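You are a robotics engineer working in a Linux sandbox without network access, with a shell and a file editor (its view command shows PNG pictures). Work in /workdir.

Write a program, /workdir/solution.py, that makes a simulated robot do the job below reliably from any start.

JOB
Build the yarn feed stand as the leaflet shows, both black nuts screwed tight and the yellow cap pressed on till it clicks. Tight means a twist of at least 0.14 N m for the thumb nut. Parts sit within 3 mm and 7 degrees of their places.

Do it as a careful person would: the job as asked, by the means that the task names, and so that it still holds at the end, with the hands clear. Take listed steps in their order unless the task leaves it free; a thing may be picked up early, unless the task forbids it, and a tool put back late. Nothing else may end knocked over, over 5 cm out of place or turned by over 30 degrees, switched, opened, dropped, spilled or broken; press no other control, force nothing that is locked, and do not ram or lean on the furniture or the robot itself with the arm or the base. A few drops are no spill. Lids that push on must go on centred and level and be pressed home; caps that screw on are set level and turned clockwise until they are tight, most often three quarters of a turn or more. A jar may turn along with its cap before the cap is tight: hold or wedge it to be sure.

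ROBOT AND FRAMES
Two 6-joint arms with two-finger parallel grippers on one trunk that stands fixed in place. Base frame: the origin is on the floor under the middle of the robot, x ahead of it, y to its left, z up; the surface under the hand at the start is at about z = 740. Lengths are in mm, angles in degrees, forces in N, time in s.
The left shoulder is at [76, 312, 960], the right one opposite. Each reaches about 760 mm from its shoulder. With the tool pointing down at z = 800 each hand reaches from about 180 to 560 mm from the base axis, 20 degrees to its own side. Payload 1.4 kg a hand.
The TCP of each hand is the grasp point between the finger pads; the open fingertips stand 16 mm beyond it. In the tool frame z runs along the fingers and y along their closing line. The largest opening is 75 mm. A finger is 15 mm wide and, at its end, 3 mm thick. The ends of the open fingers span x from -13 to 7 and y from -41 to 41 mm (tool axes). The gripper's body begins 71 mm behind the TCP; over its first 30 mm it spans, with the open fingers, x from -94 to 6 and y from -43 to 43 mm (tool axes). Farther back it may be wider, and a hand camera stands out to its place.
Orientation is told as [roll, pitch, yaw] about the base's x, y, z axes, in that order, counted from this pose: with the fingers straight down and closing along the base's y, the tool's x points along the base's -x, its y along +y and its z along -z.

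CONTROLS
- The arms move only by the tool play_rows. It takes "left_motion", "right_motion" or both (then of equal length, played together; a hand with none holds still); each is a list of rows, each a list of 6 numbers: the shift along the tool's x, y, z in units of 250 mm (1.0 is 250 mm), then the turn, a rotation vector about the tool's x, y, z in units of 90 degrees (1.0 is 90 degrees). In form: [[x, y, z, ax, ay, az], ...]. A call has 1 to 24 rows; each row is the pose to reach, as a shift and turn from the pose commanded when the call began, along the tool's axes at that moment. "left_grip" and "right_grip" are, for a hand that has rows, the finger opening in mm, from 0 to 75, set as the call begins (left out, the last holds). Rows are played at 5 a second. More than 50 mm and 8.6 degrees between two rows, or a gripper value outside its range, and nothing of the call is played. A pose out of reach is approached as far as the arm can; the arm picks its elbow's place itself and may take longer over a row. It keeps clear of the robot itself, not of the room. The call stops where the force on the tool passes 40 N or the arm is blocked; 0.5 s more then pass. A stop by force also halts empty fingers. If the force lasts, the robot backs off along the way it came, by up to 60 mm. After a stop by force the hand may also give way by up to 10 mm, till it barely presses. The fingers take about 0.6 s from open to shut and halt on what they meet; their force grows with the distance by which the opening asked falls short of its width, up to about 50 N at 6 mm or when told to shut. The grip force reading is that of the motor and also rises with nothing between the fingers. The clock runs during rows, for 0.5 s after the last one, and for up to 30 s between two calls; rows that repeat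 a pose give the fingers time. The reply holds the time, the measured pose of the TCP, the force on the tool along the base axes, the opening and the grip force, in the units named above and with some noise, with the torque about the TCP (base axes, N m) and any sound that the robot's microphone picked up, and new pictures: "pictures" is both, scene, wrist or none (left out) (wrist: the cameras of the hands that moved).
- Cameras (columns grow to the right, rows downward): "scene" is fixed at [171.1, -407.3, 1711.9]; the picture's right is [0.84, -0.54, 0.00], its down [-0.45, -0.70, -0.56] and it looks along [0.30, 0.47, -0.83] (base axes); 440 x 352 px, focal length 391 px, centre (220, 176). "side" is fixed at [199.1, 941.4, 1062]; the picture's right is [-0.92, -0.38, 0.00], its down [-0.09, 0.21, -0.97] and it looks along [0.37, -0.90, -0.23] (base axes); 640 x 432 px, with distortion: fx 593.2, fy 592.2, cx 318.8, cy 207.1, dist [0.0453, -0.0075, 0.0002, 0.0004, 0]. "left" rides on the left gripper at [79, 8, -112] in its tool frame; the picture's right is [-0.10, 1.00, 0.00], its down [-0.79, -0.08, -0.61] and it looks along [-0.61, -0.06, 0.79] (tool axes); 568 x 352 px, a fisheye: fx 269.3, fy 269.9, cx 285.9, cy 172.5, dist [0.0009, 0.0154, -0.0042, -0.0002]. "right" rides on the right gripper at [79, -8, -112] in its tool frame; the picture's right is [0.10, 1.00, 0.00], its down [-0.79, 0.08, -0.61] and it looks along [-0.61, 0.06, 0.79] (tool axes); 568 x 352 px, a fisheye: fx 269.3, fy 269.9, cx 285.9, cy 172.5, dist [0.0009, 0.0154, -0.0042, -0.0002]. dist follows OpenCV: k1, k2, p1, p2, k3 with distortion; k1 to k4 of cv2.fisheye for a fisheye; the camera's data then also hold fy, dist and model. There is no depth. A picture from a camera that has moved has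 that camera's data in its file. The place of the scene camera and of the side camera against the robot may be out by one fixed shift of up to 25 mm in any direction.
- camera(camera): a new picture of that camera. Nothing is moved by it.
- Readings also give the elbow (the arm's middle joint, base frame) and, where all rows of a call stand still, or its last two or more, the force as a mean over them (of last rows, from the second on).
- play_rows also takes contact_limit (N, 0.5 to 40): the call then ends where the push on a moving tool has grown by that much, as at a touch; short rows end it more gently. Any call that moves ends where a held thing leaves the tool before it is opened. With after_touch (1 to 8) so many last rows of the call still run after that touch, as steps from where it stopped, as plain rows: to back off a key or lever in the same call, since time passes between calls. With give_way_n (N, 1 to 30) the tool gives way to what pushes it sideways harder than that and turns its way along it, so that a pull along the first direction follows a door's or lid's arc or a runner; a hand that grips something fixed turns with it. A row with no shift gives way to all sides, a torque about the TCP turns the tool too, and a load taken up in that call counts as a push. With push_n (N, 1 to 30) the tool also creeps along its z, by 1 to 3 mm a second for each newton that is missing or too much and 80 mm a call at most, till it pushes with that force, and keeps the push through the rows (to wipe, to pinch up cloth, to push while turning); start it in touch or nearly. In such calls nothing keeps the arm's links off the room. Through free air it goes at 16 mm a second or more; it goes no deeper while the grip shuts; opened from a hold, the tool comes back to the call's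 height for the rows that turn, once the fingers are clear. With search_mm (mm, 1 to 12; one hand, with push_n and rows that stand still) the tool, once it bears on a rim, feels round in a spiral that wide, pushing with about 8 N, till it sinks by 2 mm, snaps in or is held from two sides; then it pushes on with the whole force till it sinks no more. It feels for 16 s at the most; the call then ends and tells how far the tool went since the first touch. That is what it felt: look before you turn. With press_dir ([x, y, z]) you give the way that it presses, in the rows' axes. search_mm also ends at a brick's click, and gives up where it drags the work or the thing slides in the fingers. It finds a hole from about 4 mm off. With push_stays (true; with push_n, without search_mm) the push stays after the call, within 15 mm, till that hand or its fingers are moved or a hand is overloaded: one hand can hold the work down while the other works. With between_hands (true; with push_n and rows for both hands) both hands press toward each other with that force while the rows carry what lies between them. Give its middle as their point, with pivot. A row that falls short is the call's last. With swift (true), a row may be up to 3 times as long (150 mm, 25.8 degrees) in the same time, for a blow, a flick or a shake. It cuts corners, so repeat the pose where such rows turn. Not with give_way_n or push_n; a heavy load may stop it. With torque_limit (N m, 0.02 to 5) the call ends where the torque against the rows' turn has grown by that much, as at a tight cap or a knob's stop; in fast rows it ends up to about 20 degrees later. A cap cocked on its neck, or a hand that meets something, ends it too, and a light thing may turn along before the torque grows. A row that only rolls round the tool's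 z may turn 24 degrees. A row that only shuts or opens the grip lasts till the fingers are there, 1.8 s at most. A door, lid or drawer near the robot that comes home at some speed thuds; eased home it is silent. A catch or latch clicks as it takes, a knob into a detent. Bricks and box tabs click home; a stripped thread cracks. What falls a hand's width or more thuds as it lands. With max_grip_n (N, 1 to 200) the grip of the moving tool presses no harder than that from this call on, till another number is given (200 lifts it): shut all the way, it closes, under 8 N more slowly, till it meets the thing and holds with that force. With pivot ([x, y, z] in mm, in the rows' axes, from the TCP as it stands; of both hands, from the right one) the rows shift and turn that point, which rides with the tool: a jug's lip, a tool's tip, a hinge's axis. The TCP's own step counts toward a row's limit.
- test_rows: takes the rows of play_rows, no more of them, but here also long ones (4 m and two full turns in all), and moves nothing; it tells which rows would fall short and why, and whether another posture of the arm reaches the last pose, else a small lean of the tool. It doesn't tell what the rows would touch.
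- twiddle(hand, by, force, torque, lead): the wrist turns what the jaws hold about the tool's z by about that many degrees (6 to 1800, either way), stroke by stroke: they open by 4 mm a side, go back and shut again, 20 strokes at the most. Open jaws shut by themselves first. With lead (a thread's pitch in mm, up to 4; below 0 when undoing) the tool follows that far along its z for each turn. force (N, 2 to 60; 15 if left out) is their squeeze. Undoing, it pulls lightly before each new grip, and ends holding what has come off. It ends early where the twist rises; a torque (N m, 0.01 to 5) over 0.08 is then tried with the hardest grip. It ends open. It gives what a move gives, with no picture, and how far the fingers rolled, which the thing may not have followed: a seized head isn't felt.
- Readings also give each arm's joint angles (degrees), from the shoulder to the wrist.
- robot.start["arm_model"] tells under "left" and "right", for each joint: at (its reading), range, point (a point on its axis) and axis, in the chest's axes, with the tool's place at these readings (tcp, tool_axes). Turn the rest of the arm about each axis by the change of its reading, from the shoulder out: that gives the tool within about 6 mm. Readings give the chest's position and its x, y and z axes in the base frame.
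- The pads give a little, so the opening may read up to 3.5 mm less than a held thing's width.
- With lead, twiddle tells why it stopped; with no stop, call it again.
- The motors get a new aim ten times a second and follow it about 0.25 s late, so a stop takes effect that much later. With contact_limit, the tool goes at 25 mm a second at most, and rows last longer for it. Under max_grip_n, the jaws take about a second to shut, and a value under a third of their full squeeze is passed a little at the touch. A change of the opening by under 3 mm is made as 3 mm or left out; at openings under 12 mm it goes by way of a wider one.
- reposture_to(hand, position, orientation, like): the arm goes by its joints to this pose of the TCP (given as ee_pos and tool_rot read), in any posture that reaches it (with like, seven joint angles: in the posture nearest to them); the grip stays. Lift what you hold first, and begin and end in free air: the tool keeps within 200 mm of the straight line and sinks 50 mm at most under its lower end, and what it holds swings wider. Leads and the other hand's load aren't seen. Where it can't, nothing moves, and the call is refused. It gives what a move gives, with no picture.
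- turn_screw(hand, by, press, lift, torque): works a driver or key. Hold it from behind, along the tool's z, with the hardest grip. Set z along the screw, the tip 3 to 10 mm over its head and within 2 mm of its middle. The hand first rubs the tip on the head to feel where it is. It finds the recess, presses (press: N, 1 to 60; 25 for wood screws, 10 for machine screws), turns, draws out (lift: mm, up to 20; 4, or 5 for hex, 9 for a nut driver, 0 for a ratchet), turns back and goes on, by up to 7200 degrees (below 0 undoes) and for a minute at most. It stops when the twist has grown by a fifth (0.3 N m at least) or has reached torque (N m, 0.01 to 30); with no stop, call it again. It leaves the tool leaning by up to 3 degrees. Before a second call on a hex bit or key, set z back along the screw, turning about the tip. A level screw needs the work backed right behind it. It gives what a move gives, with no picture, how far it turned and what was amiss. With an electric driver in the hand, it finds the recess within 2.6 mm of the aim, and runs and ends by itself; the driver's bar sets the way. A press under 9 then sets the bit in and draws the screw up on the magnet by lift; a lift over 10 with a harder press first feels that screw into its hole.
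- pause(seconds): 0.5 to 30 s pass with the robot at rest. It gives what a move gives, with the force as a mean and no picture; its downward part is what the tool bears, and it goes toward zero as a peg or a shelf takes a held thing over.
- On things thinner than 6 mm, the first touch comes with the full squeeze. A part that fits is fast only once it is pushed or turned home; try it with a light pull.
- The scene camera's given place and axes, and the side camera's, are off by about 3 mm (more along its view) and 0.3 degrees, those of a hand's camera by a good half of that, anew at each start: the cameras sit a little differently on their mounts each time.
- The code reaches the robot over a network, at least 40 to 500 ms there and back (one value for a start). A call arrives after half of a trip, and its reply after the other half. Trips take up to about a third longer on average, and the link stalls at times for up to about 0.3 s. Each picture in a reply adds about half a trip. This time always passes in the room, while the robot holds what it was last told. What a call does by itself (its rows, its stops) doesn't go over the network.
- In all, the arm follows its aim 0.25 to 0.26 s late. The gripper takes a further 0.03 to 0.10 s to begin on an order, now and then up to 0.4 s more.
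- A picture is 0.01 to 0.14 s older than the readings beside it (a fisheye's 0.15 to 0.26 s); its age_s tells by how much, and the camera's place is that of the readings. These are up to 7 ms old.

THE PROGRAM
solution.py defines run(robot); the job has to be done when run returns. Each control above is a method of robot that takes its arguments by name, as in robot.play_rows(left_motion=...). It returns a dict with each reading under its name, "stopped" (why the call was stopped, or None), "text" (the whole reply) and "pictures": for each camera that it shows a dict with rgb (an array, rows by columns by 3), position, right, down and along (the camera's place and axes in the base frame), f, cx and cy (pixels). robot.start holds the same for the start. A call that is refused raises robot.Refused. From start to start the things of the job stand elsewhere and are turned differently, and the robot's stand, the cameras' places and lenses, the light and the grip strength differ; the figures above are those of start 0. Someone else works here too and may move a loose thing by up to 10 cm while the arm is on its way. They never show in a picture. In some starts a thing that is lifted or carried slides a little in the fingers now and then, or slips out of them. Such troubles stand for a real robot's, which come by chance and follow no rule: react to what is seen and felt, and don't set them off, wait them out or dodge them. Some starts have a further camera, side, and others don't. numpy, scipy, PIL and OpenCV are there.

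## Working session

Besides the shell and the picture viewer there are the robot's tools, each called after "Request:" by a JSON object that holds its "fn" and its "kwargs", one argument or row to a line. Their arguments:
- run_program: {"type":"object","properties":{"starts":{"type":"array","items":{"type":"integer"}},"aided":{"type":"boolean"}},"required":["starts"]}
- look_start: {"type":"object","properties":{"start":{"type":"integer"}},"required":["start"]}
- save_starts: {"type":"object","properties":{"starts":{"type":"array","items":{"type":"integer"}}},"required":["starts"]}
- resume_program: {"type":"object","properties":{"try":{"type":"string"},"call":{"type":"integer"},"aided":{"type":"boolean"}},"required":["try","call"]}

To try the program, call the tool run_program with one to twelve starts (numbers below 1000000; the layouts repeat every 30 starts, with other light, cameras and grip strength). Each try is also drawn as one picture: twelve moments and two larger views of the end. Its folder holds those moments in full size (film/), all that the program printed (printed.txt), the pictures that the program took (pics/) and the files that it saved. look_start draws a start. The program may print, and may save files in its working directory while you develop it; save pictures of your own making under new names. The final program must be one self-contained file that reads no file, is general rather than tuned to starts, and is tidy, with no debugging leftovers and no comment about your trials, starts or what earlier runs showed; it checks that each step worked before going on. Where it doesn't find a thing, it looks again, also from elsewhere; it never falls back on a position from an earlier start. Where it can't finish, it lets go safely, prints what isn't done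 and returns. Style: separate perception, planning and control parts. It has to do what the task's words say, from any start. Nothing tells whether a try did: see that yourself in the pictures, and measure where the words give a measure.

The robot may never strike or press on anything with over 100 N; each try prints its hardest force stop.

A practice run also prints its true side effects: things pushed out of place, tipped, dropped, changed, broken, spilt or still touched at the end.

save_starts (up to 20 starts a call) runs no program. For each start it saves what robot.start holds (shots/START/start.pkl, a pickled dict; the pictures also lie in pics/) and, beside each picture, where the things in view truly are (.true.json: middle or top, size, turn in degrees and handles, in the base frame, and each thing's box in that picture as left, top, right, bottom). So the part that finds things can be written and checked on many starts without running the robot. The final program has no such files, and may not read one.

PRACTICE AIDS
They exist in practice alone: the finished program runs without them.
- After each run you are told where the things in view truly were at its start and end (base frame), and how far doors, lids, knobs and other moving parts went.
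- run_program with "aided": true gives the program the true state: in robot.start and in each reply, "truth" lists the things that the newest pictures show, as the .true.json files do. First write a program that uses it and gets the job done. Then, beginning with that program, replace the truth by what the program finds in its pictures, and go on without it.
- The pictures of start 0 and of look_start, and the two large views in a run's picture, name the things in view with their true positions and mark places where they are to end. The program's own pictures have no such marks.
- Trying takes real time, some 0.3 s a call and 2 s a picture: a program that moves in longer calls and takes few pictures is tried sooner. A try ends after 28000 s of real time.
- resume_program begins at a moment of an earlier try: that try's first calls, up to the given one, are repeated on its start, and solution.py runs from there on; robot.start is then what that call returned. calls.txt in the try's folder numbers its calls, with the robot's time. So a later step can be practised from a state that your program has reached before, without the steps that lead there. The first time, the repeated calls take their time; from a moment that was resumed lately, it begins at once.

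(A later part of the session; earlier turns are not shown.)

```bash
cd /workdir && cat src/f_job.py | head -330
```

```text
# ======================================================================================
# Job
# ======================================================================================

def note(*words):
    pass


class Job:
    """The leaflet's steps. Each is tried several times, and looked at before the next begins."""

    RESISTING, TIGHT = 0.15, 0.28  # N m as read; the wrist's own friction makes up to 0.1 of it

    def __init__(self, robot):
        self.rig = Rig(robot)
        self.world, self.arms = self.rig.world, self.rig.arms
        self.base, self.mast = self.world.one("base"), self.world.one("mast")
        self.steps = self.leaflet()

    def leaflet(self):
        """The steps in their order: the kind of part, the side it is taken from, its place, how it is fitted."""
        def pair(kind, name, spots, mouth, rest, fit):
            return [(kind, side, Place(f"{side} {name}", side, self.base, spots[side], mouth, rest), fit)
                    for side in spots]

        steps, height = [], COLLAR_TOP + 0.4
        for kind in ("tension disc", "wax ring", "brass weight"):
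            steps += pair(kind, "post", POSTS, POST_TOP, height, self.drop_on)
            height += SHAPES[kind].height + 0.3
        steps += pair("thumb nut", "post", POSTS, POST_TOP, SHAFT_TOP, self.screw_on)
        steps += pair("cone seat", "spindle", SPINDLES, SPINDLE_TOP, PLATE_TOP + 0.8, self.drop_on)
        for kind, side, source in (("red cone", "left", "right"), ("blue cone", "right", "left")):
            place = Place(f"{side} spindle", side, self.base, SPINDLES[side], SPINDLE_TOP, PLATE_TOP + 12.5)
            steps.append((kind, source, place, self.drop_on))
        socket = Place("socket", "right", self.base, SOCKET, SOCKET_TOP, PLATE_TOP + 1)
        tenon = Place("mast", "right", self.mast, (0, 0), TENON_TOP, MAST_SHOULDER, PIN_TOP)
        pin = Place("mast", "right", self.mast, (0, 0), PIN_TOP, TENON_TOP)
        return steps + [("mast", "right", socket, self.drop_on), ("guide bar", "left", tenon, self.lay_on),
                        ("cap", "right", pin, self.press_on)]

    def build(self):
        self.survey()
        while self.steps:
            self.carry_out(*self.steps[0])
            self.steps.pop(0)

    def carry_out(self, kind, side, place, fit):
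        last = None
        for _ in range(12):
            try:
                if last:
                    self.recover(place, keep=None if isinstance(last, BadGrip) else kind)
                return fit(self.choose(kind, side, place), place)
            except Trouble as trouble:
                print(f"{kind}: {trouble}")
                last = trouble
        raise Trouble(f"the {kind} could not be fitted")

    def recover(self, place, keep=None):
        """After a trouble, frees the hands, notes what they have lost, and puts down all but the kind to keep."""
        for arm in self.arms.values():
            arm.ease()
            thing = self.world.held(arm.hand)
            if thing and thing.slipped_out():
                arm.grip(handling_of(thing).opening)
                if np.linalg.norm(place.offset(thing)[:2]) < 8 and place.height(thing) < place.tip + 10:
                    self.lodge(thing, place, place.rest)
                else:
                    thing.lose()
            elif thing:
                for _ in range(4):
                    if self.world.room_round(thing, thing.pose) < 12:
                        arm.rise(22)
            lost = [thing.last_seen for thing in self.world.things if not thing.known and thing.last_seen is not None]
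            near_lost = any(np.linalg.norm(point - arm.hand.pose[:3, 3]) < 180 for point in lost)
            if not self.world.held(arm.hand) and (near_lost or arm.plan.clearance(arm.hand.joints[None])[0] < 15):
                arm.grip(max(arm.hand.opening + 16, 42))
                arm.back_off(45)
        for arm in self.arms.values():
            if (thing := self.world.held(arm.hand)) and thing.kind != keep:
                self.put_down(arm, thing)

    def leave(self):
        """Stands down what the hands still hold, and takes them clear."""
        if any(thing.held_by() for thing in self.world.things):
            with suppress(Trouble):
                self.recover(self.steps[0][2])
        for arm in self.arms.values():
            with suppress(Trouble):
                self.retire(arm)

    def retire(self, *arms):
        for arm in arms:
            if np.abs(arm.hand.joints - arm.plan.home()).max() > 5 * DEG:
                arm.travel(arm.plan.home())

    # ---------------------------------------------------------------- finding

    def survey(self):
        for yaw, tilt, x, y in ((0, 0, 290, 220), (-20, 8, 410, 120)):
            for arm in self.arms.values():
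                side = arm.plan.outward
                tool = upright([x, y * side, TABLE_Z + 220], yaw * side * DEG) @ pose(tilted(tilt * DEG), [0, 0, 0])
                arm.travel(arm.reach(tool), opening=0)
                self.rig.look(arm)
        self.retire(*self.arms.values())
        self.search(self.world.things)

    def search(self, things):
        """Looks over the table until these things are known, beginning where a missing one was last seen."""
        spots = [np.array([x, y, TABLE_Z]) for x in (330, 500, 670) for y in range(-400, 401, 160)]
        missing = [thing for thing in things if not thing.known]
        last = [np.r_[thing.last_seen[:2], TABLE_Z] for thing in missing if thing.last_seen is not None]
        spots.sort(key=lambda spot: np.linalg.norm(spot - (last + [[500, 0, TABLE_Z]])[0]))
        for spot in last + spots:
            self.verify()
            if all(thing.known for thing in things):
                return
            note("search", [thing.kind for thing in things if not thing.known], spot)
            self.look_over(spot, distance=300)
        self.verify()

    def verify(self):
        """Looks from elsewhere at what has been seen only once, and forgets it unless it is there."""
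        for thing in self.world.things:
            for distance in (220, 280):
                if thing.known and thing.only_from is not None:
                    note("verify", thing.kind, thing.pose[:3, 3])
                    self.look_over(thing.pose[:3, 3], distance=distance, across=thing.pose[:3, 3] - thing.only_from)
            if thing.known and thing.only_from is not None:
                thing.lose()

    def look_over(self, spot, **wishes):
        arm = self.nearest_arm(spot)
        self.retire(self.rig.other(arm))
        self.view(arm, spot, height=170, **wishes)
        self.rig.look(arm)

    def nearest_arm(self, point):
        return self.arms["left" if point[1] > 0 else "right"]

    def choose(self, kind, side, place):
        """The part of this kind that is in hand or at the place, or else the loose one farthest to this side."""
        for thing in self.world.all(kind):
            if thing.held_by() or thing.place is place:
                return thing
        self.search([self.base, *self.world.all(kind)])
        loose = [thing for thing in self.world.all(kind) if thing.loose()]
        if not (loose and self.base.known):
            raise Trouble(f"no {kind if self.base.known else 'base'} is to be seen")
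        return max(loose, key=lambda thing: thing.pose[1, 3] * self.arms[side].plan.outward)

    def view(self, arm, target, **wishes):
        """Turns a hand's camera on the target; empty fingers are shut, to be out of the way."""
        arm.travel(arm.plan.viewpoint(target, **wishes), opening=0)

    def watch(self, arm, target):
        """Brings the other hand's camera to where it sees the target across this hand's line of sight."""
        self.view(self.rig.other(arm), target, across=target - arm.hand.camera[:3, 3])

    def look_at_held(self, arm, thing, carrier=None):
        """Finds out how the thing lies in the fingers now, and against what it is to go on; it may have slid."""
        seen, carrier_seen = False, not carrier
        if carrier:
            carrier.nudged()
        for attempt, share in enumerate((0.1, 0.1, 1.0, 2.0)):
            if attempt:
                self.watch(arm, thing.pose[:3, 3])
            thing.loosen(thing.play() * share)
            sights = self.rig.look(*self.arms.values())
            seen, carrier_seen = sights.get(thing), carrier_seen or sights.get(carrier)
            note("held", thing.kind, seen, carrier_seen, untwist(invert(arm.hand.pose) @ thing.pose)[:3], arm.hand.opening, round(thing.doubt(carrier or arm.hand), 2))
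            if seen and carrier_seen and (not carrier or thing.doubt(carrier) < 1.2):
                return
        if not seen:
            raise BadGrip(f"the {thing.kind} is not to be made out in the fingers")
        if not carrier_seen:
            raise Trouble(f"the {carrier.kind} is not to be made out")

    # ---------------------------------------------------------------- taking

    def taker(self, thing, place=None, limit=np.inf):
        """An arm, a handling and a grip to take the thing with and to bring it to the place, or None."""
        arms, options = sorted(self.arms.values(), key=lambda arm: -arm.plan.outward * thing.pose[1, 3]), []
        for rank, (handling, arm) in enumerate(product(handlings_of(thing), arms)):
            if not any(cost < rank + 1 for cost, *_ in options):
                grip, cost = arm.plan.grasp(thing, handling, place)
                options.append((cost + rank, arm, handling, grip))
        cost, *best = min(options, key=lambda option: option[0])
        note("taker", [round(option[0], 1) for option in options])
        return best if cost < limit else None

    def fetch(self, thing, place=None):
        """Takes the thing with an arm that can also bring it to its place, and gives that arm."""
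        if thing.held_by():
            return self.arms[thing.held_by().side]
        for _ in range(4):
            if found := self.taker(thing, place):
                arm, handling, grip = found
                note("plan", arm.side, thing.kind, round(np.arccos(-grip[2, 2]) / DEG))
                self.retire(self.rig.other(arm))
                self.approach(arm, thing, handling, grip)
                self.take(arm, thing, handling)
                return arm
            if self.taker(thing):
                self.move_aside(thing, thing, place)
            else:
                self.move_aside(self.obstacle(thing), thing)
        raise Trouble(f"the {thing.kind} is out of reach")

    def obstacle(self, wanted):
        """The loose thing without which the wanted one could be taken."""
        loose = [thing for thing in self.world.things if thing.loose() and thing is not wanted]
        for thing in sorted(loose, key=lambda thing: np.linalg.norm((thing.pose - wanted.pose)[:3, 3])):
            with thing.supposed(shift()):
                if self.taker(wanted):
                    return thing
        wanted.lose()
        raise Trouble(f"the {wanted.kind} is out of reach")

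    def move_aside(self, thing, wanted, place=None):
        """Stands the thing on a spot where the wanted one can then be taken, at ease if that can be."""
        def helps(frame, limit):
            with thing.supposed(frame):
                return self.taker(wanted, place, limit)

        for limit, spot in product((6, np.inf), bare_spots(self.world, thing)[:60]):
            if (all(helps(shift(x, y) @ spot.resting, limit) for x, y in product((-25, 25), repeat=2))
                    and self.taker(thing, spot)):
                note("aside", thing.kind, spot.resting[:3, 3])
                return self.set_down(self.fetch(thing, spot), thing, spot)
        raise Trouble(f"there is no better spot for the {thing.kind}")

    def approach(self, arm, thing, handling, grip):
        """Brings the open fingers round the thing."""
        def look(needed):
            before, seen = thing.pose, self.rig.look(arm).get(thing)
            if thing.known and (seen is False or needed and not seen):
                thing.lose()
            if not thing.known or np.linalg.norm((thing.pose - before)[:3, 3]) > 25:
                raise Trouble(f"the {thing.kind} is not where it was")

        goal = arm.reach(thing.pose @ grip)
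        run_ins = np.interp(-(thing.pose @ grip)[2, 2], [0.25, 0.65], [1.3, 2.5])  # a level camera has to be low
        arm.travel(goal - run_ins * arm.run_in(goal), opening=handling.opening)
        look(needed=True)
        for _ in range(4):
            down = arm.swing(apply(thing.pose @ grip, FINGERTIP))
            above = shift(*(down / down[2] * (5 if handling.grounded else 0)))
            arm.settle(arm.reach(above @ thing.pose @ grip))
            look(needed=False)
            miss = (invert(above @ thing.pose @ grip) @ arm.hand.pose)[:3, 3]
            note("take", thing.kind, miss)
            if np.linalg.norm(miss) < (3 if handling.grounded else 2):
                break
        if handling.grounded:
            arm.dip(0.7 * DEG + 8 / -down[2])

    def take(self, arm, thing, handling):
        """Shuts the fingers on the thing and lifts it."""
        hand = arm.hand
        arm.grip(0, max_grip_n=handling.squeeze)
        hand.strained()
        turn = askew(thing, hand.pose)
        if abs(turn) > 6 * DEG:
            pivot = shift(*apply(hand.pose, FINGERTIP))
            thing.put(None, pivot @ upright([0, 0, 0], turn) @ invert(pivot) @ thing.pose, spread((4, 4, 0.5), DEG))
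        thing.loosen(thing.shape.sliding(thing.pose, 2, 4 * DEG) + spread(0, (0.3 * DEG, 0.3 * DEG, 0)))
        seen = self.rig.look(arm).get(thing)
        note("  shut", seen, hand.opening, (invert(hand.pose) @ thing.pose)[:3, 3])
        if not (thing.known and abs(hand.opening - handling.width + 1) < 4):
            raise Trouble(f"the fingers did not get the {thing.kind}")
        thing.centred_in(hand)
        if handling.grounded and thing.shape.rests_flat(thing.pose):
            hand.touches(FINGERTIP, thing.shape.ground(thing.pose))
        thing.pass_to(hand)
        start = hand.pose
        for height in (10, 22, 40) if thing is self.mast else (20,):
            arm.steer(shift(z=height) @ start, pace=7.0)
            note("  lifted", (hand.pose - start)[:3, 3], untwist(invert(start) @ hand.pose)[3:] / DEG)
        hand.strained()

    def put_down(self, arm, thing):
        """Stands the held thing on the table, if there is a spot for it with this grip."""
        grip = invert(thing.pose) @ arm.hand.pose
        for spot in bare_spots(self.world, thing):
            frames = turned(thing.shape, spot.resting)
            if arm.plan.placing_cost(frames, [grip], spot, handling_of(thing).opening).min() < 3:
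                return self.set_down(arm, thing, spot)

    def set_down(self, arm, thing, spot):
        frame = spot.resting @ arm.plan.facing(thing, handling_of(thing), spot)
        self.retire(self.rig.other(arm))
        self.hover(arm, thing, shift(z=12) @ frame)
        with suppress(BadGrip):
            self.look_at_held(arm, thing)
        self.bring(arm, thing, shift(z=6) @ frame)
        self.bring(arm, thing, shift(z=-3) @ frame, learn=False)
        note("set down", (invert(frame) @ thing.pose)[:3, 3], round(lean_of(thing.pose) / DEG, 1))
        thing.put(None, frame, thing.shape.sliding(frame, 3, 3 * DEG))
        self.let_go(arm, handling_of(thing).opening)
        arm.back_off(35)
        if not self.rig.look(*self.arms.values()).get(thing):
            thing.lose()
            raise Trouble(f"the {thing.kind} does not stand where it was put")

    # ---------------------------------------------------------------- fitting

    def holding(self, arm, thing, frame):
        return arm.reach(frame @ invert(thing.pose) @ arm.hand.pose)

    def hover(self, arm, thing, frame):
        goal = self.holding(arm, thing, frame)
        arm.travel(goal - arm.run_in(goal))

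    def bring(self, arm, thing, frame, **options):
        """A fine move that brings the held thing straight down to this pose."""
        arm.settle(self.holding(arm, thing, frame), (invert(arm.hand.pose) @ thing.pose)[:3, 3], **options)

    def present(self, arm, thing, place, facing):
        """Holds the thing just over its place, with both cameras on it."""
        self.retire(self.rig.other(arm))
        self.hover(arm, thing, place.frame(place.tip + 8) @ facing)
        self.watch(arm, place.frame(place.tip)[:3, 3])
        self.look_at_held(arm, thing)
        self.bring(arm, thing, place.frame(place.tip + 6) @ facing)
        self.look_at_held(arm, thing, place.carrier)
```

```bash
cd /workdir && cat src/f_job.py | tail -n +331
```

```text
    def engage(self, arm, thing, place, facing, depth=6.0, enough=3.0):
        """Brings the thing's foot past the tip of its place, feeling round where it lands on the rim."""
        def entered():
            past = place.tip - place.height(thing)
            if 0.3 * enough < past < enough + 2:
                place.carrier.nudged()
                arm.hand.strained()
                self.rig.look(*self.arms.values())
            note("   entered?", place.offset(thing)[:2], round(past, 1), round(place.tip - place.height(thing), 1), arm.force)
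            return place.tip - place.height(thing) > enough

        trim = np.zeros(3)
        for attempt in range(1, 13):
            aim = rotation(attempt * 45 * DEG * UP) @ [2.2 * (attempt > 3 and attempt % 2 == 0), 0, 0]
            self.bring(arm, thing, place.frame(place.tip - depth) @ shift(*aim + trim) @ facing, learn=False)
            if entered():
                return
            trim = np.clip(trim + (aim - place.offset(thing)) * [0.5, 0.5, 0], -3, 3)
            for widest in (2.0, 2.6):
                arm.rub(thing.pose[:3, 3], apply(place.frame(0), aim), 1.5, widest)
                if entered():
                    return
            self.bring(arm, thing, place.frame(place.tip + 6) @ facing)
            if attempt % 2 == 0:
                self.watch(arm, place.frame(place.tip)[:3, 3])
            self.look_at_held(arm, thing, place.carrier)
        raise BadGrip(f"the {thing.kind} does not go on")

    def lower(self, arm, thing, place, facing):
        """Takes the thing down its axis until it rests or goes no farther."""
        stride = 12
        for _ in range(6):
            height = place.offset(thing)[2]
            goal = place.frame(place.rest + max(height - stride, -2.5)) @ facing
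            arm.glide(goal @ invert(thing.pose) @ arm.hand.pose, pace=6)
            note("   lower", place.offset(thing), arm.force)
            if place.offset(thing)[2] > max(4, height - stride + 6):
                arm.rub(thing.pose[:3, 3], place.frame(0)[:3, 3], 2.5, 2.0)
                note("   rub", place.offset(thing), arm.force)
            if place.offset(thing)[2] < 3 or place.offset(thing)[2] > height - 6:
                return
            stride = 28

    def lodge(self, thing, place, height):
        """From now on the thing belongs to its place, and is expected at this height on its axis."""
        yaw = yaw_of(invert(place.frame(0)) @ thing.pose) if thing.kind == "guide bar" else 0.0
        thing.put(place.carrier, upright([*place.at, height], wrap(yaw, np.pi)),
                  spread((0.4, 0.4, 1.0), (DEG, DEG, 2 * DEG * (thing.kind == "guide bar"))))
        thing.place, thing.seated, thing.last_seat = place, False, (place.carrier, thing.local, place)

    def check_on(self, arm, thing, place, leeway):
        """Makes sure by sight that the held thing is on its axis and may be let go."""
        arm.ease()
        arm.hand.strained()
        self.look_at_held(arm, thing, place.carrier)
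        note("check on", place.offset(thing))
        if np.linalg.norm(place.offset(thing)) > leeway:
            raise Trouble(f"the {thing.kind} has not gone on")

    def let_go(self, arm, opening):
        arm.ease()
        arm.grip(opening)
        arm.hand.strained()

    def confirm(self, arm, thing, place, leeway=3.0):
        """Makes sure by sight that the thing is on its axis, level, and down to within the leeway."""
        place.carrier.nudged()
        for _ in range(4):
            seen = self.rig.look(*self.arms.values()).get(thing)
            note("confirm", seen, place.offset(thing), round(lean_of(thing.pose) / DEG, 1))
            if seen and (np.abs(place.offset(thing)) < (4, 4, leeway)).all() and lean_of(thing.pose) < 7 * DEG:
                thing.seated = True
                return
            target = apply(thing.pose, thing.shape.centre)
            self.retire(self.rig.other(arm))
            self.view(arm, target)
            self.watch(arm, target)
        thing.lose()
        raise Trouble(f"the {thing.kind} does not sit on the {place.name}")

    def drop_on(self, thing, place):
        """Fits a part that slides home by its own weight."""
        arm, handling = self.nearest_arm(thing.pose[:3, 3]), handling_of(thing)
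        if thing.place is not place:
            arm = self.fetch(thing, place)
            facing = arm.plan.facing(thing, handling, place)
            self.present(arm, thing, place, facing)
            self.engage(arm, thing, place, facing)
            self.lower(arm, thing, place, facing)
            if thing is self.mast:
                self.check_on(arm, thing, place, leeway=8)
            self.lodge(thing, place, place.rest)
            self.let_go(arm, handling.opening)
            arm.back_off(30)
        self.confirm(arm, thing, place)

    # ---------------------------------------------------------------- the nuts

    def screw_on(self, nut, place):
        arm, handling = self.arms[place.side], handling_of(nut)
        if nut.place is place:
            self.confirm(arm, nut, place, leeway=9)
        else:
            arm = self.fetch(nut, place)
            self.start_thread(arm, nut, place, handling)
        self.run_down(arm, nut, place, handling)
        arm.back_off(30)
        self.confirm(arm, nut, place)

    def start_thread(self, arm, nut, place, handling):
        held = invert(nut.pose) @ arm.hand.pose
        _, start, end = arm.plan.stroke(place.frame(place.mouth), [held], handling.opening)
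        facing = upright([0, 0, 0], (start + 2 * end) / 3 if start - end < 90 * DEG else (start + end) / 2 + 20 * DEG)
        self.present(arm, nut, place, facing)
        self.engage(arm, nut, place, facing, depth=4.5, enough=1.5)
        self.retire(self.rig.other(arm))
        height, grip = place.height(nut), invert(nut.pose) @ arm.hand.pose
        self.lodge(nut, place, height)
        arm.check(arm.orbit(place.frame(height - 4), grip, end + wrap(yaw_of(facing) - end), end, 8 * DEG))
        self.let_go(arm, handling.opening)

    def run_down(self, arm, nut, place, handling):
        """Turns the nut stroke by stroke until it is tight."""
        grip, start, end = arm.plan.stroke(place.frame(place.rest), handling.grips, handling.opening)
        note("stroke", round(np.arccos(-grip[2, 2]) / DEG), round((start - end) / DEG))
        height, turned, unseen = place.height(nut), 0.0, 2 * np.pi
        if np.linalg.norm((arm.hand.pose - nut.pose)[:3, 3]) > 20:
            self.retire(self.rig.other(arm))
            goal = arm.reach(place.frame(height) @ upright([0, 0, 0], start) @ grip)
            arm.travel(goal - 2.5 * arm.run_in(goal), opening=handling.opening)
            self.rig.look(arm)
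            arm.settle(arm.reach(place.frame(height) @ upright([0, 0, 0], start) @ grip))
        while turned < 10 * 2 * np.pi:
            self.regrip(arm, place.frame(height), grip, start)
            if unseen > 1.9 * np.pi:
                nut.loosen(spread((0.2, 0.2, 1.5), 0))
                if self.rig.look(arm).get(nut):
                    height, unseen = place.height(nut), 0.0
                note("  nut at", round(height, 2), unseen)
            self.pinch(arm, handling, 30)
            resists = self.turn(arm, place.frame(height - 1), grip, start, end, height < place.rest + 2)
            arm.grip(handling.opening)
            turned, unseen = turned + start - end, unseen + start - end
            height -= THREAD_PITCH * (start - end) / (2 * np.pi)
            due, height = height < place.rest - 0.5, max(height, place.rest)
            self.lodge(nut, place, height)
            if resists or due:
                self.regrip(arm, place.frame(height), grip, (start + end) / 2 + 15 * DEG)
                if self.tighten(arm, place.frame(height), handling):
                    return
        raise Trouble("the nut does not get tight")

    def regrip(self, arm, axis, grip, yaw):
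        """Takes the open fingers back round the nut."""
        now = invert(axis) @ arm.hand.pose
        start = yaw + wrap(np.arctan2(-now[0, 1], now[1, 1]) - yaw + 80 * DEG) - 80 * DEG
        goal = axis @ upright([0, 0, 0], yaw) @ grip
        off = untwist(invert(axis @ upright([0, 0, 0], start) @ grip) @ arm.hand.pose)
        if np.linalg.norm(off[:3]) > 5 or np.linalg.norm(off[3:]) > 4 * DEG:
            arm.glide(axis @ upright([0, 0, 4], start) @ grip)
        arm.check(arm.orbit(axis @ shift(z=1), grip, start, yaw, 14 * DEG))
        for _ in range(3):
            note("  back", (invert(goal) @ arm.hand.pose)[:3, 3])
            if np.linalg.norm((invert(goal) @ arm.hand.pose)[:3, 3]) < 3.2:
                return
            arm.settle(arm.reach(goal))

    def pinch(self, arm, handling, squeeze):
        arm.grip(0, max_grip_n=squeeze)
        if abs(arm.hand.opening - handling.width + 1) > 4:
            arm.grip(handling.opening)
            raise Trouble("the fingers have shut on nothing")

    def turn(self, arm, axis, grip, start, end, wary):
        """One stroke; a wary one goes in short stages and ends where the nut resists. Tells whether it did."""
        for a, b in pairwise(np.linspace(start, end, 5 if wary else 2)):
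            stopped = arm.orbit(axis, grip, a, b)
            astray = (invert(axis @ upright([0, 0, 0], b) @ grip) @ arm.hand.pose)[:3, 3]
            note("  turned", round(b / DEG), arm.torque[2], astray, arm.hand.opening)
            if stopped or (wary and (arm.torque[2] > self.RESISTING or np.linalg.norm(astray) > 6)):
                return True
        return False

    def tighten(self, arm, axis, handling):
        """Twists with the hardest grip, a little more at a time so that the thread is safe. Tells if it holds."""
        self.pinch(arm, handling, 200)
        joints, grip, twists = arm.hand.joints, invert(axis) @ arm.hand.pose, []
        for ahead in np.arange(1.2, 9, 0.5) * DEG:
            goal = arm.plan.solve(axis @ upright([0, 0, 0], -ahead) @ grip, joints, arm.hand.slack)[0]
            arm.check(arm.play([arm.leading(joints, goal)] * 3))
            twists.append(arm.torque[2])
            if len(twists) > 1 and min(twists[-2:]) > self.TIGHT or len(twists) > 5 and max(twists) < self.RESISTING:
                break
        note("  tighten", np.array(twists))
        arm.grip(handling.opening)
        return np.median(twists[-3:]) > self.TIGHT - 0.03

    # ---------------------------------------------------------------- the bar and the cap

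    def pass_on(self, giver, bar, place):
        """The other hand takes the bar by its faces, the only way in which it can reach the mast's top."""
        taker = self.rig.other(giver)
        frame, grip = taker.plan.meeting(giver.plan, bar, BAR_BY_FACES, place)
        note("meeting", frame[:3, 3], round(yaw_of(frame) / DEG), untwist(grip))
        self.retire(taker)
        giver.travel(self.holding(giver, bar, frame))
        taker.travel(taker.reach(bar.pose @ grip @ shift(z=-55)), opening=60)
        self.look_at_held(giver, bar)
        if taker.hand.opening < 50:  # it has been away, with its fingers shut, for a better view
            taker.travel(taker.reach(bar.pose @ grip @ shift(z=-55)), opening=60)
        for back in (25, 0, 0, 0):
            taker.steer(bar.pose @ grip @ shift(z=-back))
            self.rig.look(*self.arms.values())
            miss = untwist(invert(bar.pose @ grip) @ taker.hand.pose)
            note("  reach", miss[:3], miss[3:] / DEG)
            if np.linalg.norm(miss[:3]) < 3.5:
                break
        taker.grip(0, max_grip_n=BAR_BY_FACES.squeeze)
        note("  shut", taker.hand.opening)
        if abs(taker.hand.opening - BAR_BY_FACES.width) > 4:
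            taker.grip(60)
            taker.back_off(45)
            raise Trouble("the second hand did not get the bar")
        giver.grip(44)
        bar.pass_to(taker.hand)
        bar.put(taker.hand, invert(grip), bar.play() / 2)
        giver.back_off(40)
        taker.hand.strained()
        self.look_at_held(taker, bar)
        return taker

    def lay_on(self, bar, place):
        arm = self.nearest_arm(bar.pose[:3, 3])
        if bar.place is not place:
            arm = self.fetch(bar)
            if arm.hand.opening > BAR_BY_FACES.width + 5:
                arm = self.pass_on(arm, bar, place)
            facing = arm.plan.facing(bar, BAR_BY_FACES, place)
            self.present(arm, bar, place, facing)
            self.engage(arm, bar, place, facing)
            self.find_tenon(arm, bar, place, facing)
            self.lower(arm, bar, place, facing)
            self.check_on(arm, bar, place, leeway=6)
            self.lodge(bar, place, place.rest)
            self.let_go(arm, BAR_BY_FACES.opening)
            arm.back_off(45)
        self.confirm(arm, bar, place)

    def find_tenon(self, arm, bar, place, facing):
        """With the pin through the bar's hole, feels round until the hole drops over the tenon."""
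        for attempt in range(12):
            arm.glide(place.frame(place.mouth - 4) @ facing @ invert(bar.pose) @ arm.hand.pose, pace=4)
            note("   tenon", place.offset(bar)[:2], round(place.mouth - place.height(bar), 1), arm.force)
            if place.height(bar) > place.mouth - 3:
                arm.rub(bar.pose[:3, 3], place.frame(0)[:3, 3], 1.5, (2.0, 2.6, 3.2)[attempt % 3])
                note("   rub", place.offset(bar)[:2], round(place.mouth - place.height(bar), 1), arm.force)
            if place.height(bar) < place.mouth - 3:
                return
            if attempt % 3 == 2:
                self.look_at_held(arm, bar, place.carrier)
        raise Trouble("the bar does not go over the tenon")

    def press_on(self, cap, place):
        arm, handling, clicks = self.arms[place.side], handling_of(cap), self.rig.clicks
        if cap.place is place:
            self.confirm(arm, cap, place, leeway=5)
            grip, _ = arm.plan.grasp(cap, handling)
            self.retire(self.rig.other(arm))
            self.approach(arm, cap, handling, grip)
        else:
            arm = self.fetch(cap, place)
            facing = arm.plan.facing(cap, handling, place)
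            self.present(arm, cap, place, facing)
            self.engage(arm, cap, place, facing)
        point = cap.pose[:3, 3]
        self.pinch(arm, handling, 200)
        for force in range(4, 33, 2):
            stopped = arm.play(arm.plan.steps([arm.aim, arm.bearing_down(point, [0, 0, -force])], 8, 3 * DEG))
            note("  press", force, arm.force, arm.torque)
            if self.rig.clicks > clicks or stopped and "blocked" not in stopped:
                break
        if self.rig.clicks == clicks and cap.held_by():
            self.check_on(arm, cap, place, leeway=4)
        self.lodge(cap, place, place.rest)
        self.let_go(arm, handling.opening)
        arm.rise(8)
        arm.back_off(30)
        self.confirm(arm, cap, place)
        if self.rig.clicks == clicks:
            raise Trouble("the cap has not clicked")


def run(robot):
    job = Job(robot)
    try:
        job.build()
    except Trouble as trouble:
        print(f"Giving up: {trouble}.")
        for kind, _, place, _ in job.steps:
            print(f"Not done: {kind} on the {place.name}.")
    job.leave()
```

```bash
cd /workdir && cat src/e_control.py
```

```text
# ======================================================================================
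# Control
# ======================================================================================

class Arm:
    """Moves one arm by joint angles. Each joint trails its aim by its friction, which is allowed for."""

    ROW_UNITS = np.repeat([250.0, np.pi / 2], 3)
    LAG = np.radians([0.35, 1.3, 0.75, 0.8, 0.65, 0.55])
    STIFFNESS = np.array([80.0, 80.0, 80.0, 10.0, 10.0, 10.0])  # N m per radian
    SHOULDER = np.eye(6)[1]

    def __init__(self, rig, side):
        self.rig, self.side = rig, side
        self.hand, self.plan = rig.world.hands[side], Planner(rig.world, side)
        self.chain = self.hand.chain
        self.command, self.aim, self.uplift = read_tool(rig.robot.start, side), self.chain.rest, np.zeros(6)
        self.read(rig.robot.start)
        # Every fine move ends with the joints running in these senses; the trim makes up for what they still trail.
        self.senses, self.trim = np.array([self.plan.outward, 1, -1, -1, self.plan.outward, 1]), np.zeros(6)

    def read(self, reply):
        self.joint_angles = reply[self.side + "_joint angles"]
        self.measured = read_tool(reply, self.side)
        joints = self.chain.solve(self.measured, np.radians(self.joint_angles)[Chain.JOINTS])[0]
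        self.hand.moved(joints, self.aim, reply[self.side + "_gripper_width"])
        self.force = np.array(reply.get(self.side + "_mean force", reply[self.side + "_ft_force"]))
        self.torque = np.array(reply[self.side + "_wrist_torque"])

    def lag(self, joints):
        """How far the joints trail a moving aim; the shoulder's friction grows with the arm's stretch."""
        return np.where(self.SHOULDER, 3 * DEG * max(0.3, self.hand.levers(joints)[1]), self.LAG)

    def pushing(self, joints, point, force):
        """How far the aim has to lie beyond the joints for a point of the tool to push with this force."""
        return np.asarray(force) @ self.chain.jacobian(joints, point)[:3] / 1000 / self.STIFFNESS

    def carrying(self, joints):
        """What is added to the aim to bear the held thing's weight."""
        if not (thing := self.rig.world.held(self.hand)):
            return np.zeros(6)
        middle = apply(invert(self.hand.pose) @ thing.pose, thing.shape.centre)
        return self.pushing(joints, middle, WEIGHTS.get(thing.kind, 0) * UP)

    def play(self, aims, opening=None, **options):
        """Plays one row for each of the joint aims, or more where one would be too long. Tells why it stopped."""
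        if opening is not None:
            options[self.side + "_grip"] = float(np.clip(opening, 0, 75))
        scale, uplift = 3 if options.get("swift") else 1, self.carrying(aims[-1])
        aims = self.plan.steps([self.aim + self.uplift - uplift, *aims], 46 * scale, 8 * DEG * scale, least=1)
        for first in range(0, len(aims), 24):
            part = aims[first:first + 24]
            tools = self.chain.forward(part + uplift)
            options[self.side + "_motion"] = (untwist(invert(self.command) @ tools) / self.ROW_UNITS).tolist()
            reply = self.rig.play_rows(**options)
            self.command, self.aim, self.uplift = tools[-1], part[-1], uplift
            self.rig.read(reply)
            if reply["stopped"] or "out of reach" in reply["text"]:
                for arm in self.rig.arms.values():
                    arm.regain()
                stopped = reply["stopped"] or "a pose was out of reach"
                held_by_friction = "blocked" in stopped and np.abs(aims[-1] - self.hand.joints).max() < 3 * DEG
                return None if held_by_friction else stopped
        return None

    def regain(self):
        """After a call that has ended early the commanded pose is unknown, so it is set to the measured one."""
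        self.command, self.aim, self.uplift = self.measured, self.hand.joints, np.zeros(6)
        turn = Rotation.from_matrix(self.measured[:3, :3] @ TOOL_DOWN).as_euler("xyz", degrees=True)
        with suppress(self.rig.robot.Refused):
            self.rig.read(self.rig.robot.reposture_to(hand=self.side, position=self.measured[:3, 3].tolist(),
                                                      orientation=turn.tolist(), like=list(self.joint_angles)))

    def check(self, stopped):
        if stopped:
            raise Trouble(f"the {self.side} arm did not finish a move: {stopped}")

    def follow(self, corners, pace=35.0, rest=2, **options):
        """Runs the aim through the corners at so many mm a row."""
        path = list(self.plan.steps([self.aim, *corners], pace, min(pace / 5, 7) * DEG))
        self.check(self.play(path + path[-1:] * rest, **options))

    def leading(self, start, end):
        """The aim that takes the joints from the start to the end against their friction."""
        return end + self.lag(end) * np.clip((end - start) / (0.4 * DEG), -1, 1)

    def travel(self, goal, opening=None):
        """Sets the fingers and follows a clear route, slowly where it is near things, since fast joints stray."""
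        if opening is not None and abs(opening - self.hand.opening) > 3:
            if self.plan.in_fingers_way(opening):
                self.travel(self.plan.home())
            self.grip(opening)
        legs = [(a, b) for a, b in pairwise([self.hand.joints] + self.plan.route(goal)) if np.abs(b - a).max() > 1e-6]
        aims = self.plan.steps([self.aim] * 2 + [self.leading(a, b) for a, b in legs], 8.5, 1.7 * DEG)
        rows = np.cumsum(1 / np.clip(self.plan.clearance(aims) // 11, 1, 4))
        self.follow(aims[np.diff(np.ceil(rows), append=np.inf) > 0])

    def grip(self, opening, **options):
        self.play([self.aim] * 2, opening, **options)

    def run_in(self, goal, point=(0, 0, 0)):
        """A turn of every joint, each in its usual sense, that brings a point of the tool straight down."""
        slope = self.chain.jacobian(goal, point)[:3] * self.senses * DEG * np.array([[2.0], [2.0], [0.25]])
        usual = [0.7, 3.2, 1.0, 1.0, 1.3, 1.2]
        fit = lsq_linear(np.vstack([slope, np.eye(6)]), np.r_[0, 0, -6, usual], (0.6, 5))
        return fit.x * self.senses * DEG

    def settle(self, goal, point=(0, 0, 0), learn=True, **options):
        """Backs off upward and runs in to the goal, always alike, so that the joints trail alike."""
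        lag = self.senses * self.lag(goal)
        back, end = goal - self.run_in(goal, point) - lag, goal + lag + self.trim
        path = list(self.plan.steps([self.aim, back], 22, 4 * DEG)) + [back] * 2
        path += list(np.linspace(back, end, 7)[1:]) + [end] * 2 + [goal + (end - goal) / 3] * 2
        self.check(self.play(path, **options))
        if learn and np.abs(goal - self.hand.joints).max() < 1.5 * DEG:
            self.trim = np.clip(self.trim + 0.3 * (goal - self.hand.joints), -0.6 * DEG, 0.6 * DEG)

    def ease(self, **options):
        """Takes the strain off the arm where it stands."""
        self.follow([self.hand.joints], pace=15, **options)

    def reach(self, tool):
        """The readings at which a fine move leaves the tool truly at this pose."""
        slack = -np.clip(self.senses * self.LAG + self.trim, -0.45 * DEG, 0.45 * DEG)
        joints, reached = self.plan.solve(tool, slack=slack, reserve=0.4)
        if not reached:
            raise Trouble(f"a pose is out of the {self.side} arm's reach")
        return joints

    def trace(self, tools, rest=2, **options):
        """Plays one row for each of these poses of the tool."""
        joints = [self.hand.joints]
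        for tool in tools:
            joints.append(self.plan.solve(tool, joints[-1], self.hand.slack)[0])
        aims = [self.leading(joints[max(0, i - 2)], joints[i]) for i in range(1, len(joints))]
        first = joints[0] + 0.7 * (aims[min(1, len(aims) - 1)] - joints[min(2, len(aims))])
        path = list(self.plan.steps([self.aim, first], 25, 7 * DEG)) + aims
        return self.play(path + path[-1:] * rest, **options)

    def glide(self, tool, pace=10.0, **options):
        """Takes the tool along a straight line to a nearby pose."""
        way = untwist(invert(self.hand.pose) @ tool)
        count = int(max(np.linalg.norm(way[:3]) / pace, np.linalg.norm(way[3:]) / (4 * DEG))) + 1
        self.check(self.trace(self.hand.pose @ twist(np.outer(np.arange(1, count + 1) / count, way)), **options))

    def orbit(self, axis, grip, start, end, step=12 * DEG, **options):
        """Turns a grip about the z of a frame, from one yaw to another, slowing toward both ends."""
        times = np.linspace(0, 1, int(abs(end - start) / step) + 3)[1:]
        yaws = start + (end - start) * (times - 0.7 * np.sin(2 * np.pi * times) / (2 * np.pi))
        return self.trace(axis @ upright([0, 0, 0], yaws) @ grip, swift=True, **options)

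    def steer(self, tool, **options):
        """Glides to a pose and then makes up for what the joints have trailed."""
        self.glide(tool, **options)
        for _ in range(2):
            if np.linalg.norm((tool - self.hand.pose)[:3, 3]) > 3:
                joints, goal = self.hand.joints, self.plan.solve(tool, self.hand.joints, self.hand.slack)[0]
                aims = np.array([self.aim + goal - joints, self.leading(joints, goal)])
                self.follow([np.where(goal > joints, aims.max(0), aims.min(0))], pace=10)

    def rise(self, height):
        self.steer(shift(z=height) @ self.hand.pose, pace=7.0)

    def back_off(self, length):
        self.glide(self.hand.pose @ shift(z=-length))

    def swing(self, point):
        """How a point of the base frame that rides with the tool moves as the shoulder alone turns downward."""
        return self.chain.jacobian(self.hand.joints, apply(invert(self.hand.pose), point))[:3, 1]

    def dip(self, angle):
        """Turns the shoulder alone; the other joints' friction keeps them where they are."""
        self.follow([self.hand.joints + (angle + self.lag(self.hand.joints)) * self.SHOULDER], pace=3.0)

    def bearing_down(self, point, force):
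        """The aim with which a point of the base frame, riding with the tool, presses with this force."""
        joints, local = self.hand.joints, apply(invert(self.hand.pose), point)
        return joints + self.lag(joints) * self.SHOULDER + self.pushing(joints, local, force)

    def rub(self, point, towards, press, widest):
        """Bears down lightly at a point while a growing force to the side goes round, to feel for a way in."""
        turns = np.arange(21) * 2 * np.pi / 7 + RANDOM.uniform(0, 2 * np.pi)
        sizes = np.linspace(0.4, 1, len(turns)) * widest
        forces = np.c_[sizes * np.cos(turns), sizes * np.sin(turns), np.full(len(turns), -press)]
        joints = self.hand.joints
        centring = self.plan.solve(shift(*(towards - point)[:2]) @ self.hand.pose, joints, self.hand.slack)[0] - joints
        aims = list(self.bearing_down(point, np.vstack([forces, [[0, 0, -press]], [[0, 0, -0.5]] * 2])) + centring)
        self.check(self.play(aims, swift=True))


class Rig:
    """The robot with both arms and the picture of the world that its readings and cameras feed."""

    def __init__(self, robot):
        self.robot, self.world = robot, World(robot.start)
        self.arms = {side: Arm(self, side) for side in self.world.hands}
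        self.clicks = 0

    def other(self, arm):
        return next(other for other in self.arms.values() if other is not arm)

    def play_rows(self, **arguments):
        try:
            return self.robot.play_rows(**arguments)
        except self.robot.Refused as refusal:
            raise Trouble(f"a move was refused: {refusal}") from refusal

    def read(self, reply):
        for arm in self.arms.values():
            arm.read(reply)
        self.clicks += any(sound in reply.get("heard", "") for sound in ("click", "snap"))

    def views(self, *arms):
        """Pictures from these hands, taken once they are at rest."""
        reply = self.play_rows(pictures="wrist", **{arm.side + "_motion": [[0.0] * 6] * 2 for arm in arms})
        self.read(reply)
        return [View(reply["pictures"][arm.side], arm.hand) for arm in arms]

    def look(self, *arms):
        """Updates the world. Gives True for things seen, False for those that should have been."""
        return self.world.survey(self.views(*arms))
```

```bash
cd /workdir && cat dev/exp12.py && sed -n 1,80p dev/mock.py && cat dev/build.py
```

```text
STEPS=range(15)
_co=Job.carry_out
def _carry(self,kind,side,place,fit): checkpoint(self,kind+' '+side); return _co(self,kind,side,place,fit)
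Job.carry_out=_carry
_init=Trouble.__init__
def _ti(self,*a): note('TROUBLE',*a); _init(self,*a)
Trouble.__init__=_ti
def experiment(robot):
    if CKPT: j=restore()
    else:
        j=Job(robot); j.survey(); j.steps=[j.steps[i] for i in STEPS]
    try:
        while j.steps:
            j.carry_out(*j.steps[0]); j.steps.pop(0)
        note('DONE')
    except Trouble as t: print('GAVE UP',t)
    j.leave()
"""kinematic dry run of the whole job from the truths: mock.py [-m SEED] [-s steps] layouts"""
import os,sys
os.environ['OMP_NUM_THREADS']=os.environ['OPENBLAS_NUM_THREADS']='1'
sys.path.insert(0,'/workdir/dev'); sys.path.insert(0,'/workdir/tmp')
import lib,time,traceback
from lib import *
from t2 import setup
lib.checkpoint=lambda *a:None
V='-v' in sys.argv
def note(*w):
    if V: print(*w)
lib.note=note
JOB=[None]; STAT={}
def play(self,aims,opening=None,**k):
    q=self.hand.joints
    for a in aims: q=np.clip(q,a-self.lag(q),a+self.lag(q))
    STAT['t']+=len(aims)*.2+.8
    self.aim=np.array(aims[-1]); w=self.hand.opening
    if opening is not None:
        w=opening; tip=apply(self.hand.pose,(0,0,6))
        if opening==0:
            for t in JOB[0].world.things:
                if t.known and t.kind not in FIXTURES and t.shape.solids[0].distance(apply(invert(t.pose),tip))<(8 if t.kind in('cap','thumb nut','cone seat') or toppled(t.pose) else 2):
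                    w=12.9 if t.kind=='guide bar' and abs(self.hand.pose[2,1])>.7 else handling_of(t).width
                if t.known and t.kind.endswith('cone') and t.shape.solids[1].distance(apply(invert(t.pose),apply(self.hand.pose,(5,0,11))))<0: w=22
        if k.get('max_grip_n')==200: JOB[0].rig.clicks+=0
    self.hand.joints,self.hand.opening=q,w; self.hand.slack=np.clip(q-self.aim,-.45*DEG,.45*DEG)
    JOB[0].rig.clicks+=1
    return None
Arm.play=play
Arm.read=lambda s,r:s.__dict__.update(force=np.zeros(3),torque=np.zeros(3))
Rig.look=lambda self,*a:{t:True for t in self.world.things if t.known}
Thing.doubt=lambda s,o:0.
Thing.centred_in=lambda s,h:None
Hand.touches=lambda *a:None
Job.tighten=lambda *a:True
_turn=getattr(Job,"turn",None)
Job.turn=lambda self,*a:(_turn(self,*a),a[1][2,3]<TABLE_Z+61.2)[1]
_route=Planner.route
def route(self,goal,*a,**k):
    start=self.hand.joints
    try: c=_route(self,goal,*a,**k)
    except Trouble:
        if V: print('start',start/DEG,'goal',goal/DEG,self.clearance(np.array([start,goal])))
        STAT['fail']=(self,goal); raise
    g=self.clearance(self.steps([start,*c],12,4*DEG)); ends=self.clearance(np.array([start,goal]))
    if g.min()<min(ends.min(),12)-3: STAT['tight'].append('%s %.0f(%.0f,%.0f)'%(sys._getframe(2).f_code.co_name,g.min(),*ends))
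    return c
Planner.route=route
def dry(i,steps=None,seed=None):
    j=JOB[0]=setup(i); out=[]; t0=time.time(); STAT.update(t=0,tight=[])
    for a in j.arms.values(): a.hand.joints=a.aim=a.plan.home()
    rng=np.random.default_rng(seed)
    for n,(kind,side,place,fit) in enumerate(j.steps):
        c=[t for t in j.world.all(kind) if t.loose()]
        if not c: out.append('no '+kind); continue
        th=max(c,key=lambda t:t.pose[1,3]*j.arms[side].plan.outward)
        if steps and n not in steps: j.lodge(th,place,place.rest); continue
        if seed is not None and kind!='mast':
            for _ in range(200):
                a=rng.uniform(0,7); f=shift(*(rng.uniform(40,100)*np.array([np.cos(a),np.sin(a)])))@th.pose@upright([0,0,0],rng.uniform(-.5,.5))
                f[2,3]=j.world.support(f[None,:3,3])[0]
                if j.world.room_round(th,f[None]@shift(z=2.1))[0]>(12 if f[2,3]==TABLE_Z else 2.5) and f[0,3]<760: th.local=f; break
        at=th.pose[:3,3].round()
        try: fit(th,place)
        except Trouble as e:
            out.append('%d %s: %s [%s]'%(n,at[:2],e,'>'.join(f.name for f in traceback.extract_tb(e.__traceback__)[2:-1])))
            if V: raise
            j.lodge(th,place,place.rest)
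            for a in j.arms.values(): a.hand.joints=a.aim=a.plan.home()
    if out or STAT['tight'] or V: print(i,'sim %.0f cpu %.0f'%(STAT['t'],time.time()-t0),out,STAT['tight'],flush=True)
if __name__=='__main__':
    a=[x for x in sys.argv[1:] if x!='-v']; seed=steps=None
    while a and a[0][0]=='-':
        if a[0]=='-m': seed=int(a[1])
        else: steps=list(map(int,a[1].split(',')))
        a=a[2:]
    for i in map(int,a) if a else range(30): dry(i,steps,None if seed is None else seed+i)
"""build.py [dev file | RUN:CALL ...] : concatenates src/*.py (+ dev extras, + a checkpoint) into solution.py"""
import glob,sys,zlib,base64,re
src=''.join(open(f).read() for f in sorted(glob.glob('/workdir/src/*.py')))
open('/workdir/dev/lib.py','w').write(src)
if len(sys.argv)>1 and sys.argv[1]=='lib': sys.exit()
if len(sys.argv)==1:
    src=src.replace('def note(*words):\n    pass\n\n\n','')
    src=re.sub(r'^ *note\(.*\n','',src,flags=re.M)
    assert 'note(' not in src
    compile(src,'solution.py','exec')
for f in sys.argv[1:]:
    if ':' in f:
        r,n=f.split(':'); d=sorted(glob.glob('/workdir/runs/'+r+'*'))[-1]
        src+='\nCKPT=%r\n'%base64.b64encode(zlib.compress(open(d+'/ck_%s.pkl'%n,'rb').read()))
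    else: src+='\n\n'+open('/workdir/dev/'+f).read()
open('/workdir/solution.py','w').write(src)
```

```bash
cd /workdir && cat dev/harness.py | head -120; ls runs 2>/dev/null | tail -15; ls
```

```text
import pickle,time,os,traceback,io,zlib,base64
np.set_printoptions(precision=2,suppress=True,linewidth=200)
CUR=[None]; RIG=[None]; TRACE={}; _NF=[]
def note(*w):
    if not _NF: _NF.append(open('notes.txt','w'))
    print('[%d %.0f]'%(CUR[0].n,CUR[0].t),*w,file=_NF[0],flush=True)
class Logged:
    def __init__(s,robot): s.r=robot; s.start=robot.start; s.log=[]; s.Refused=robot.Refused; s.n=0; s.t=0; s.first=0
    def __getattr__(s,name):
        if name.startswith('__') or name=='r': raise AttributeError(name)
        def f(**k):
            r=getattr(s.r,name)(**k); s.n=getattr(s.r,'at',None) if REPLAY else s.n+1; s.log.append((name,k,r)); s.t=r.get('time_s',s.t)
            RANDOM.bit_generator.state=np.random.default_rng(s.n).bit_generator.state
            if r.get('stopped'): note('STOPPED',r['stopped'][:70])
            if r.get('heard'): note('HEARD',r['heard'])
            for l in r['text'].split('\n'):
                if 'out of reach' in l: note('SHORT',l)
            return r
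        return f
    def save(s): pickle.dump((s.start,s.log),open('log.pkl','wb')); open('first.txt','w').write(str(s.first))
REPLAY=False
def run(robot):
    robot=Logged(robot); CUR[0]=robot
    try: experiment(robot)
    except Exception: print(traceback.format_exc()[-600:]); note('CRASH',traceback.format_exc())
    if not REPLAY: robot.save()
_read=Rig.read
def _rd(self,reply): _read(self,reply); RIG[0]=self
Rig.read=_rd
_lose=Thing.lose
def _ls(self): note('LOST',self.kind,self.pose[:3,3].round()); _lose(self)
Thing.lose=_ls
_disc=World.discover
def _dc(self,thing,view,*a,**k):
    r=_disc(self,thing,view,*a,**k)
    if r and CUR[0].n>12: note('FOUND',thing.kind,thing.pose[:3,3].round())
    return r
World.discover=_dc
_rem=World.rematch
def _rm(self,thing,match):
    b=thing.pose; r=_rem(self,thing,match)
    if r: note('shifted',match.view.hand.side,thing.kind,(untwist(invert(b)@thing.pose)*[1,1,1,57,57,57]).round(1),'%.2f %.0f'%(match.edge_share,match.surprise))
    return r
World.rematch=_rm
class _Pk(pickle.Pickler):
    def persistent_id(s,o):
        if isinstance(o,type) and globals().get(o.__name__) is o: return ('c',o.__name__)
        if isinstance(o,Logged): return ('r',0)
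        if isinstance(o,Shape): return ('s',[k for k,v in SHAPES.items() if v is o][0])
class _Un(pickle.Unpickler):
    def persistent_load(s,p): return globals()[p[1]] if p[0]=='c' else CUR[0] if p[0]=='r' else SHAPES[p[1]]
def checkpoint(job,name=''):
    if not REPLAY: _Pk(open('ck_%d.pkl'%CUR[0].n,'wb')).dump((CUR[0].n,job,RANDOM.bit_generator.state))
    note('checkpoint',name)
CKPT=None
def restore():
    n,job,RANDOM.bit_generator.state=_Un(io.BytesIO(zlib.decompress(base64.b64decode(CKPT)))).load(); CUR[0].n=CUR[0].first=n; return job
if 'Job' in globals():
    _eng=Job.engage
    def _en(self,arm,thing,*a,**k):
        if thing.kind in('guide bar','cap'): checkpoint(self,thing.kind+' held')
        return _eng(self,arm,thing,*a,**k)
    Job.engage=_en
030_start1029
030_start1030
030_start1031
031_start1020
031_start1026
031_start1028
031_start1029
031_start313
031_start314
031_start315
031_start316
031_start317
031_start318
031_start319
031_start320
dev
pics
runs
shots
solution.py
src
start0
tmp
```

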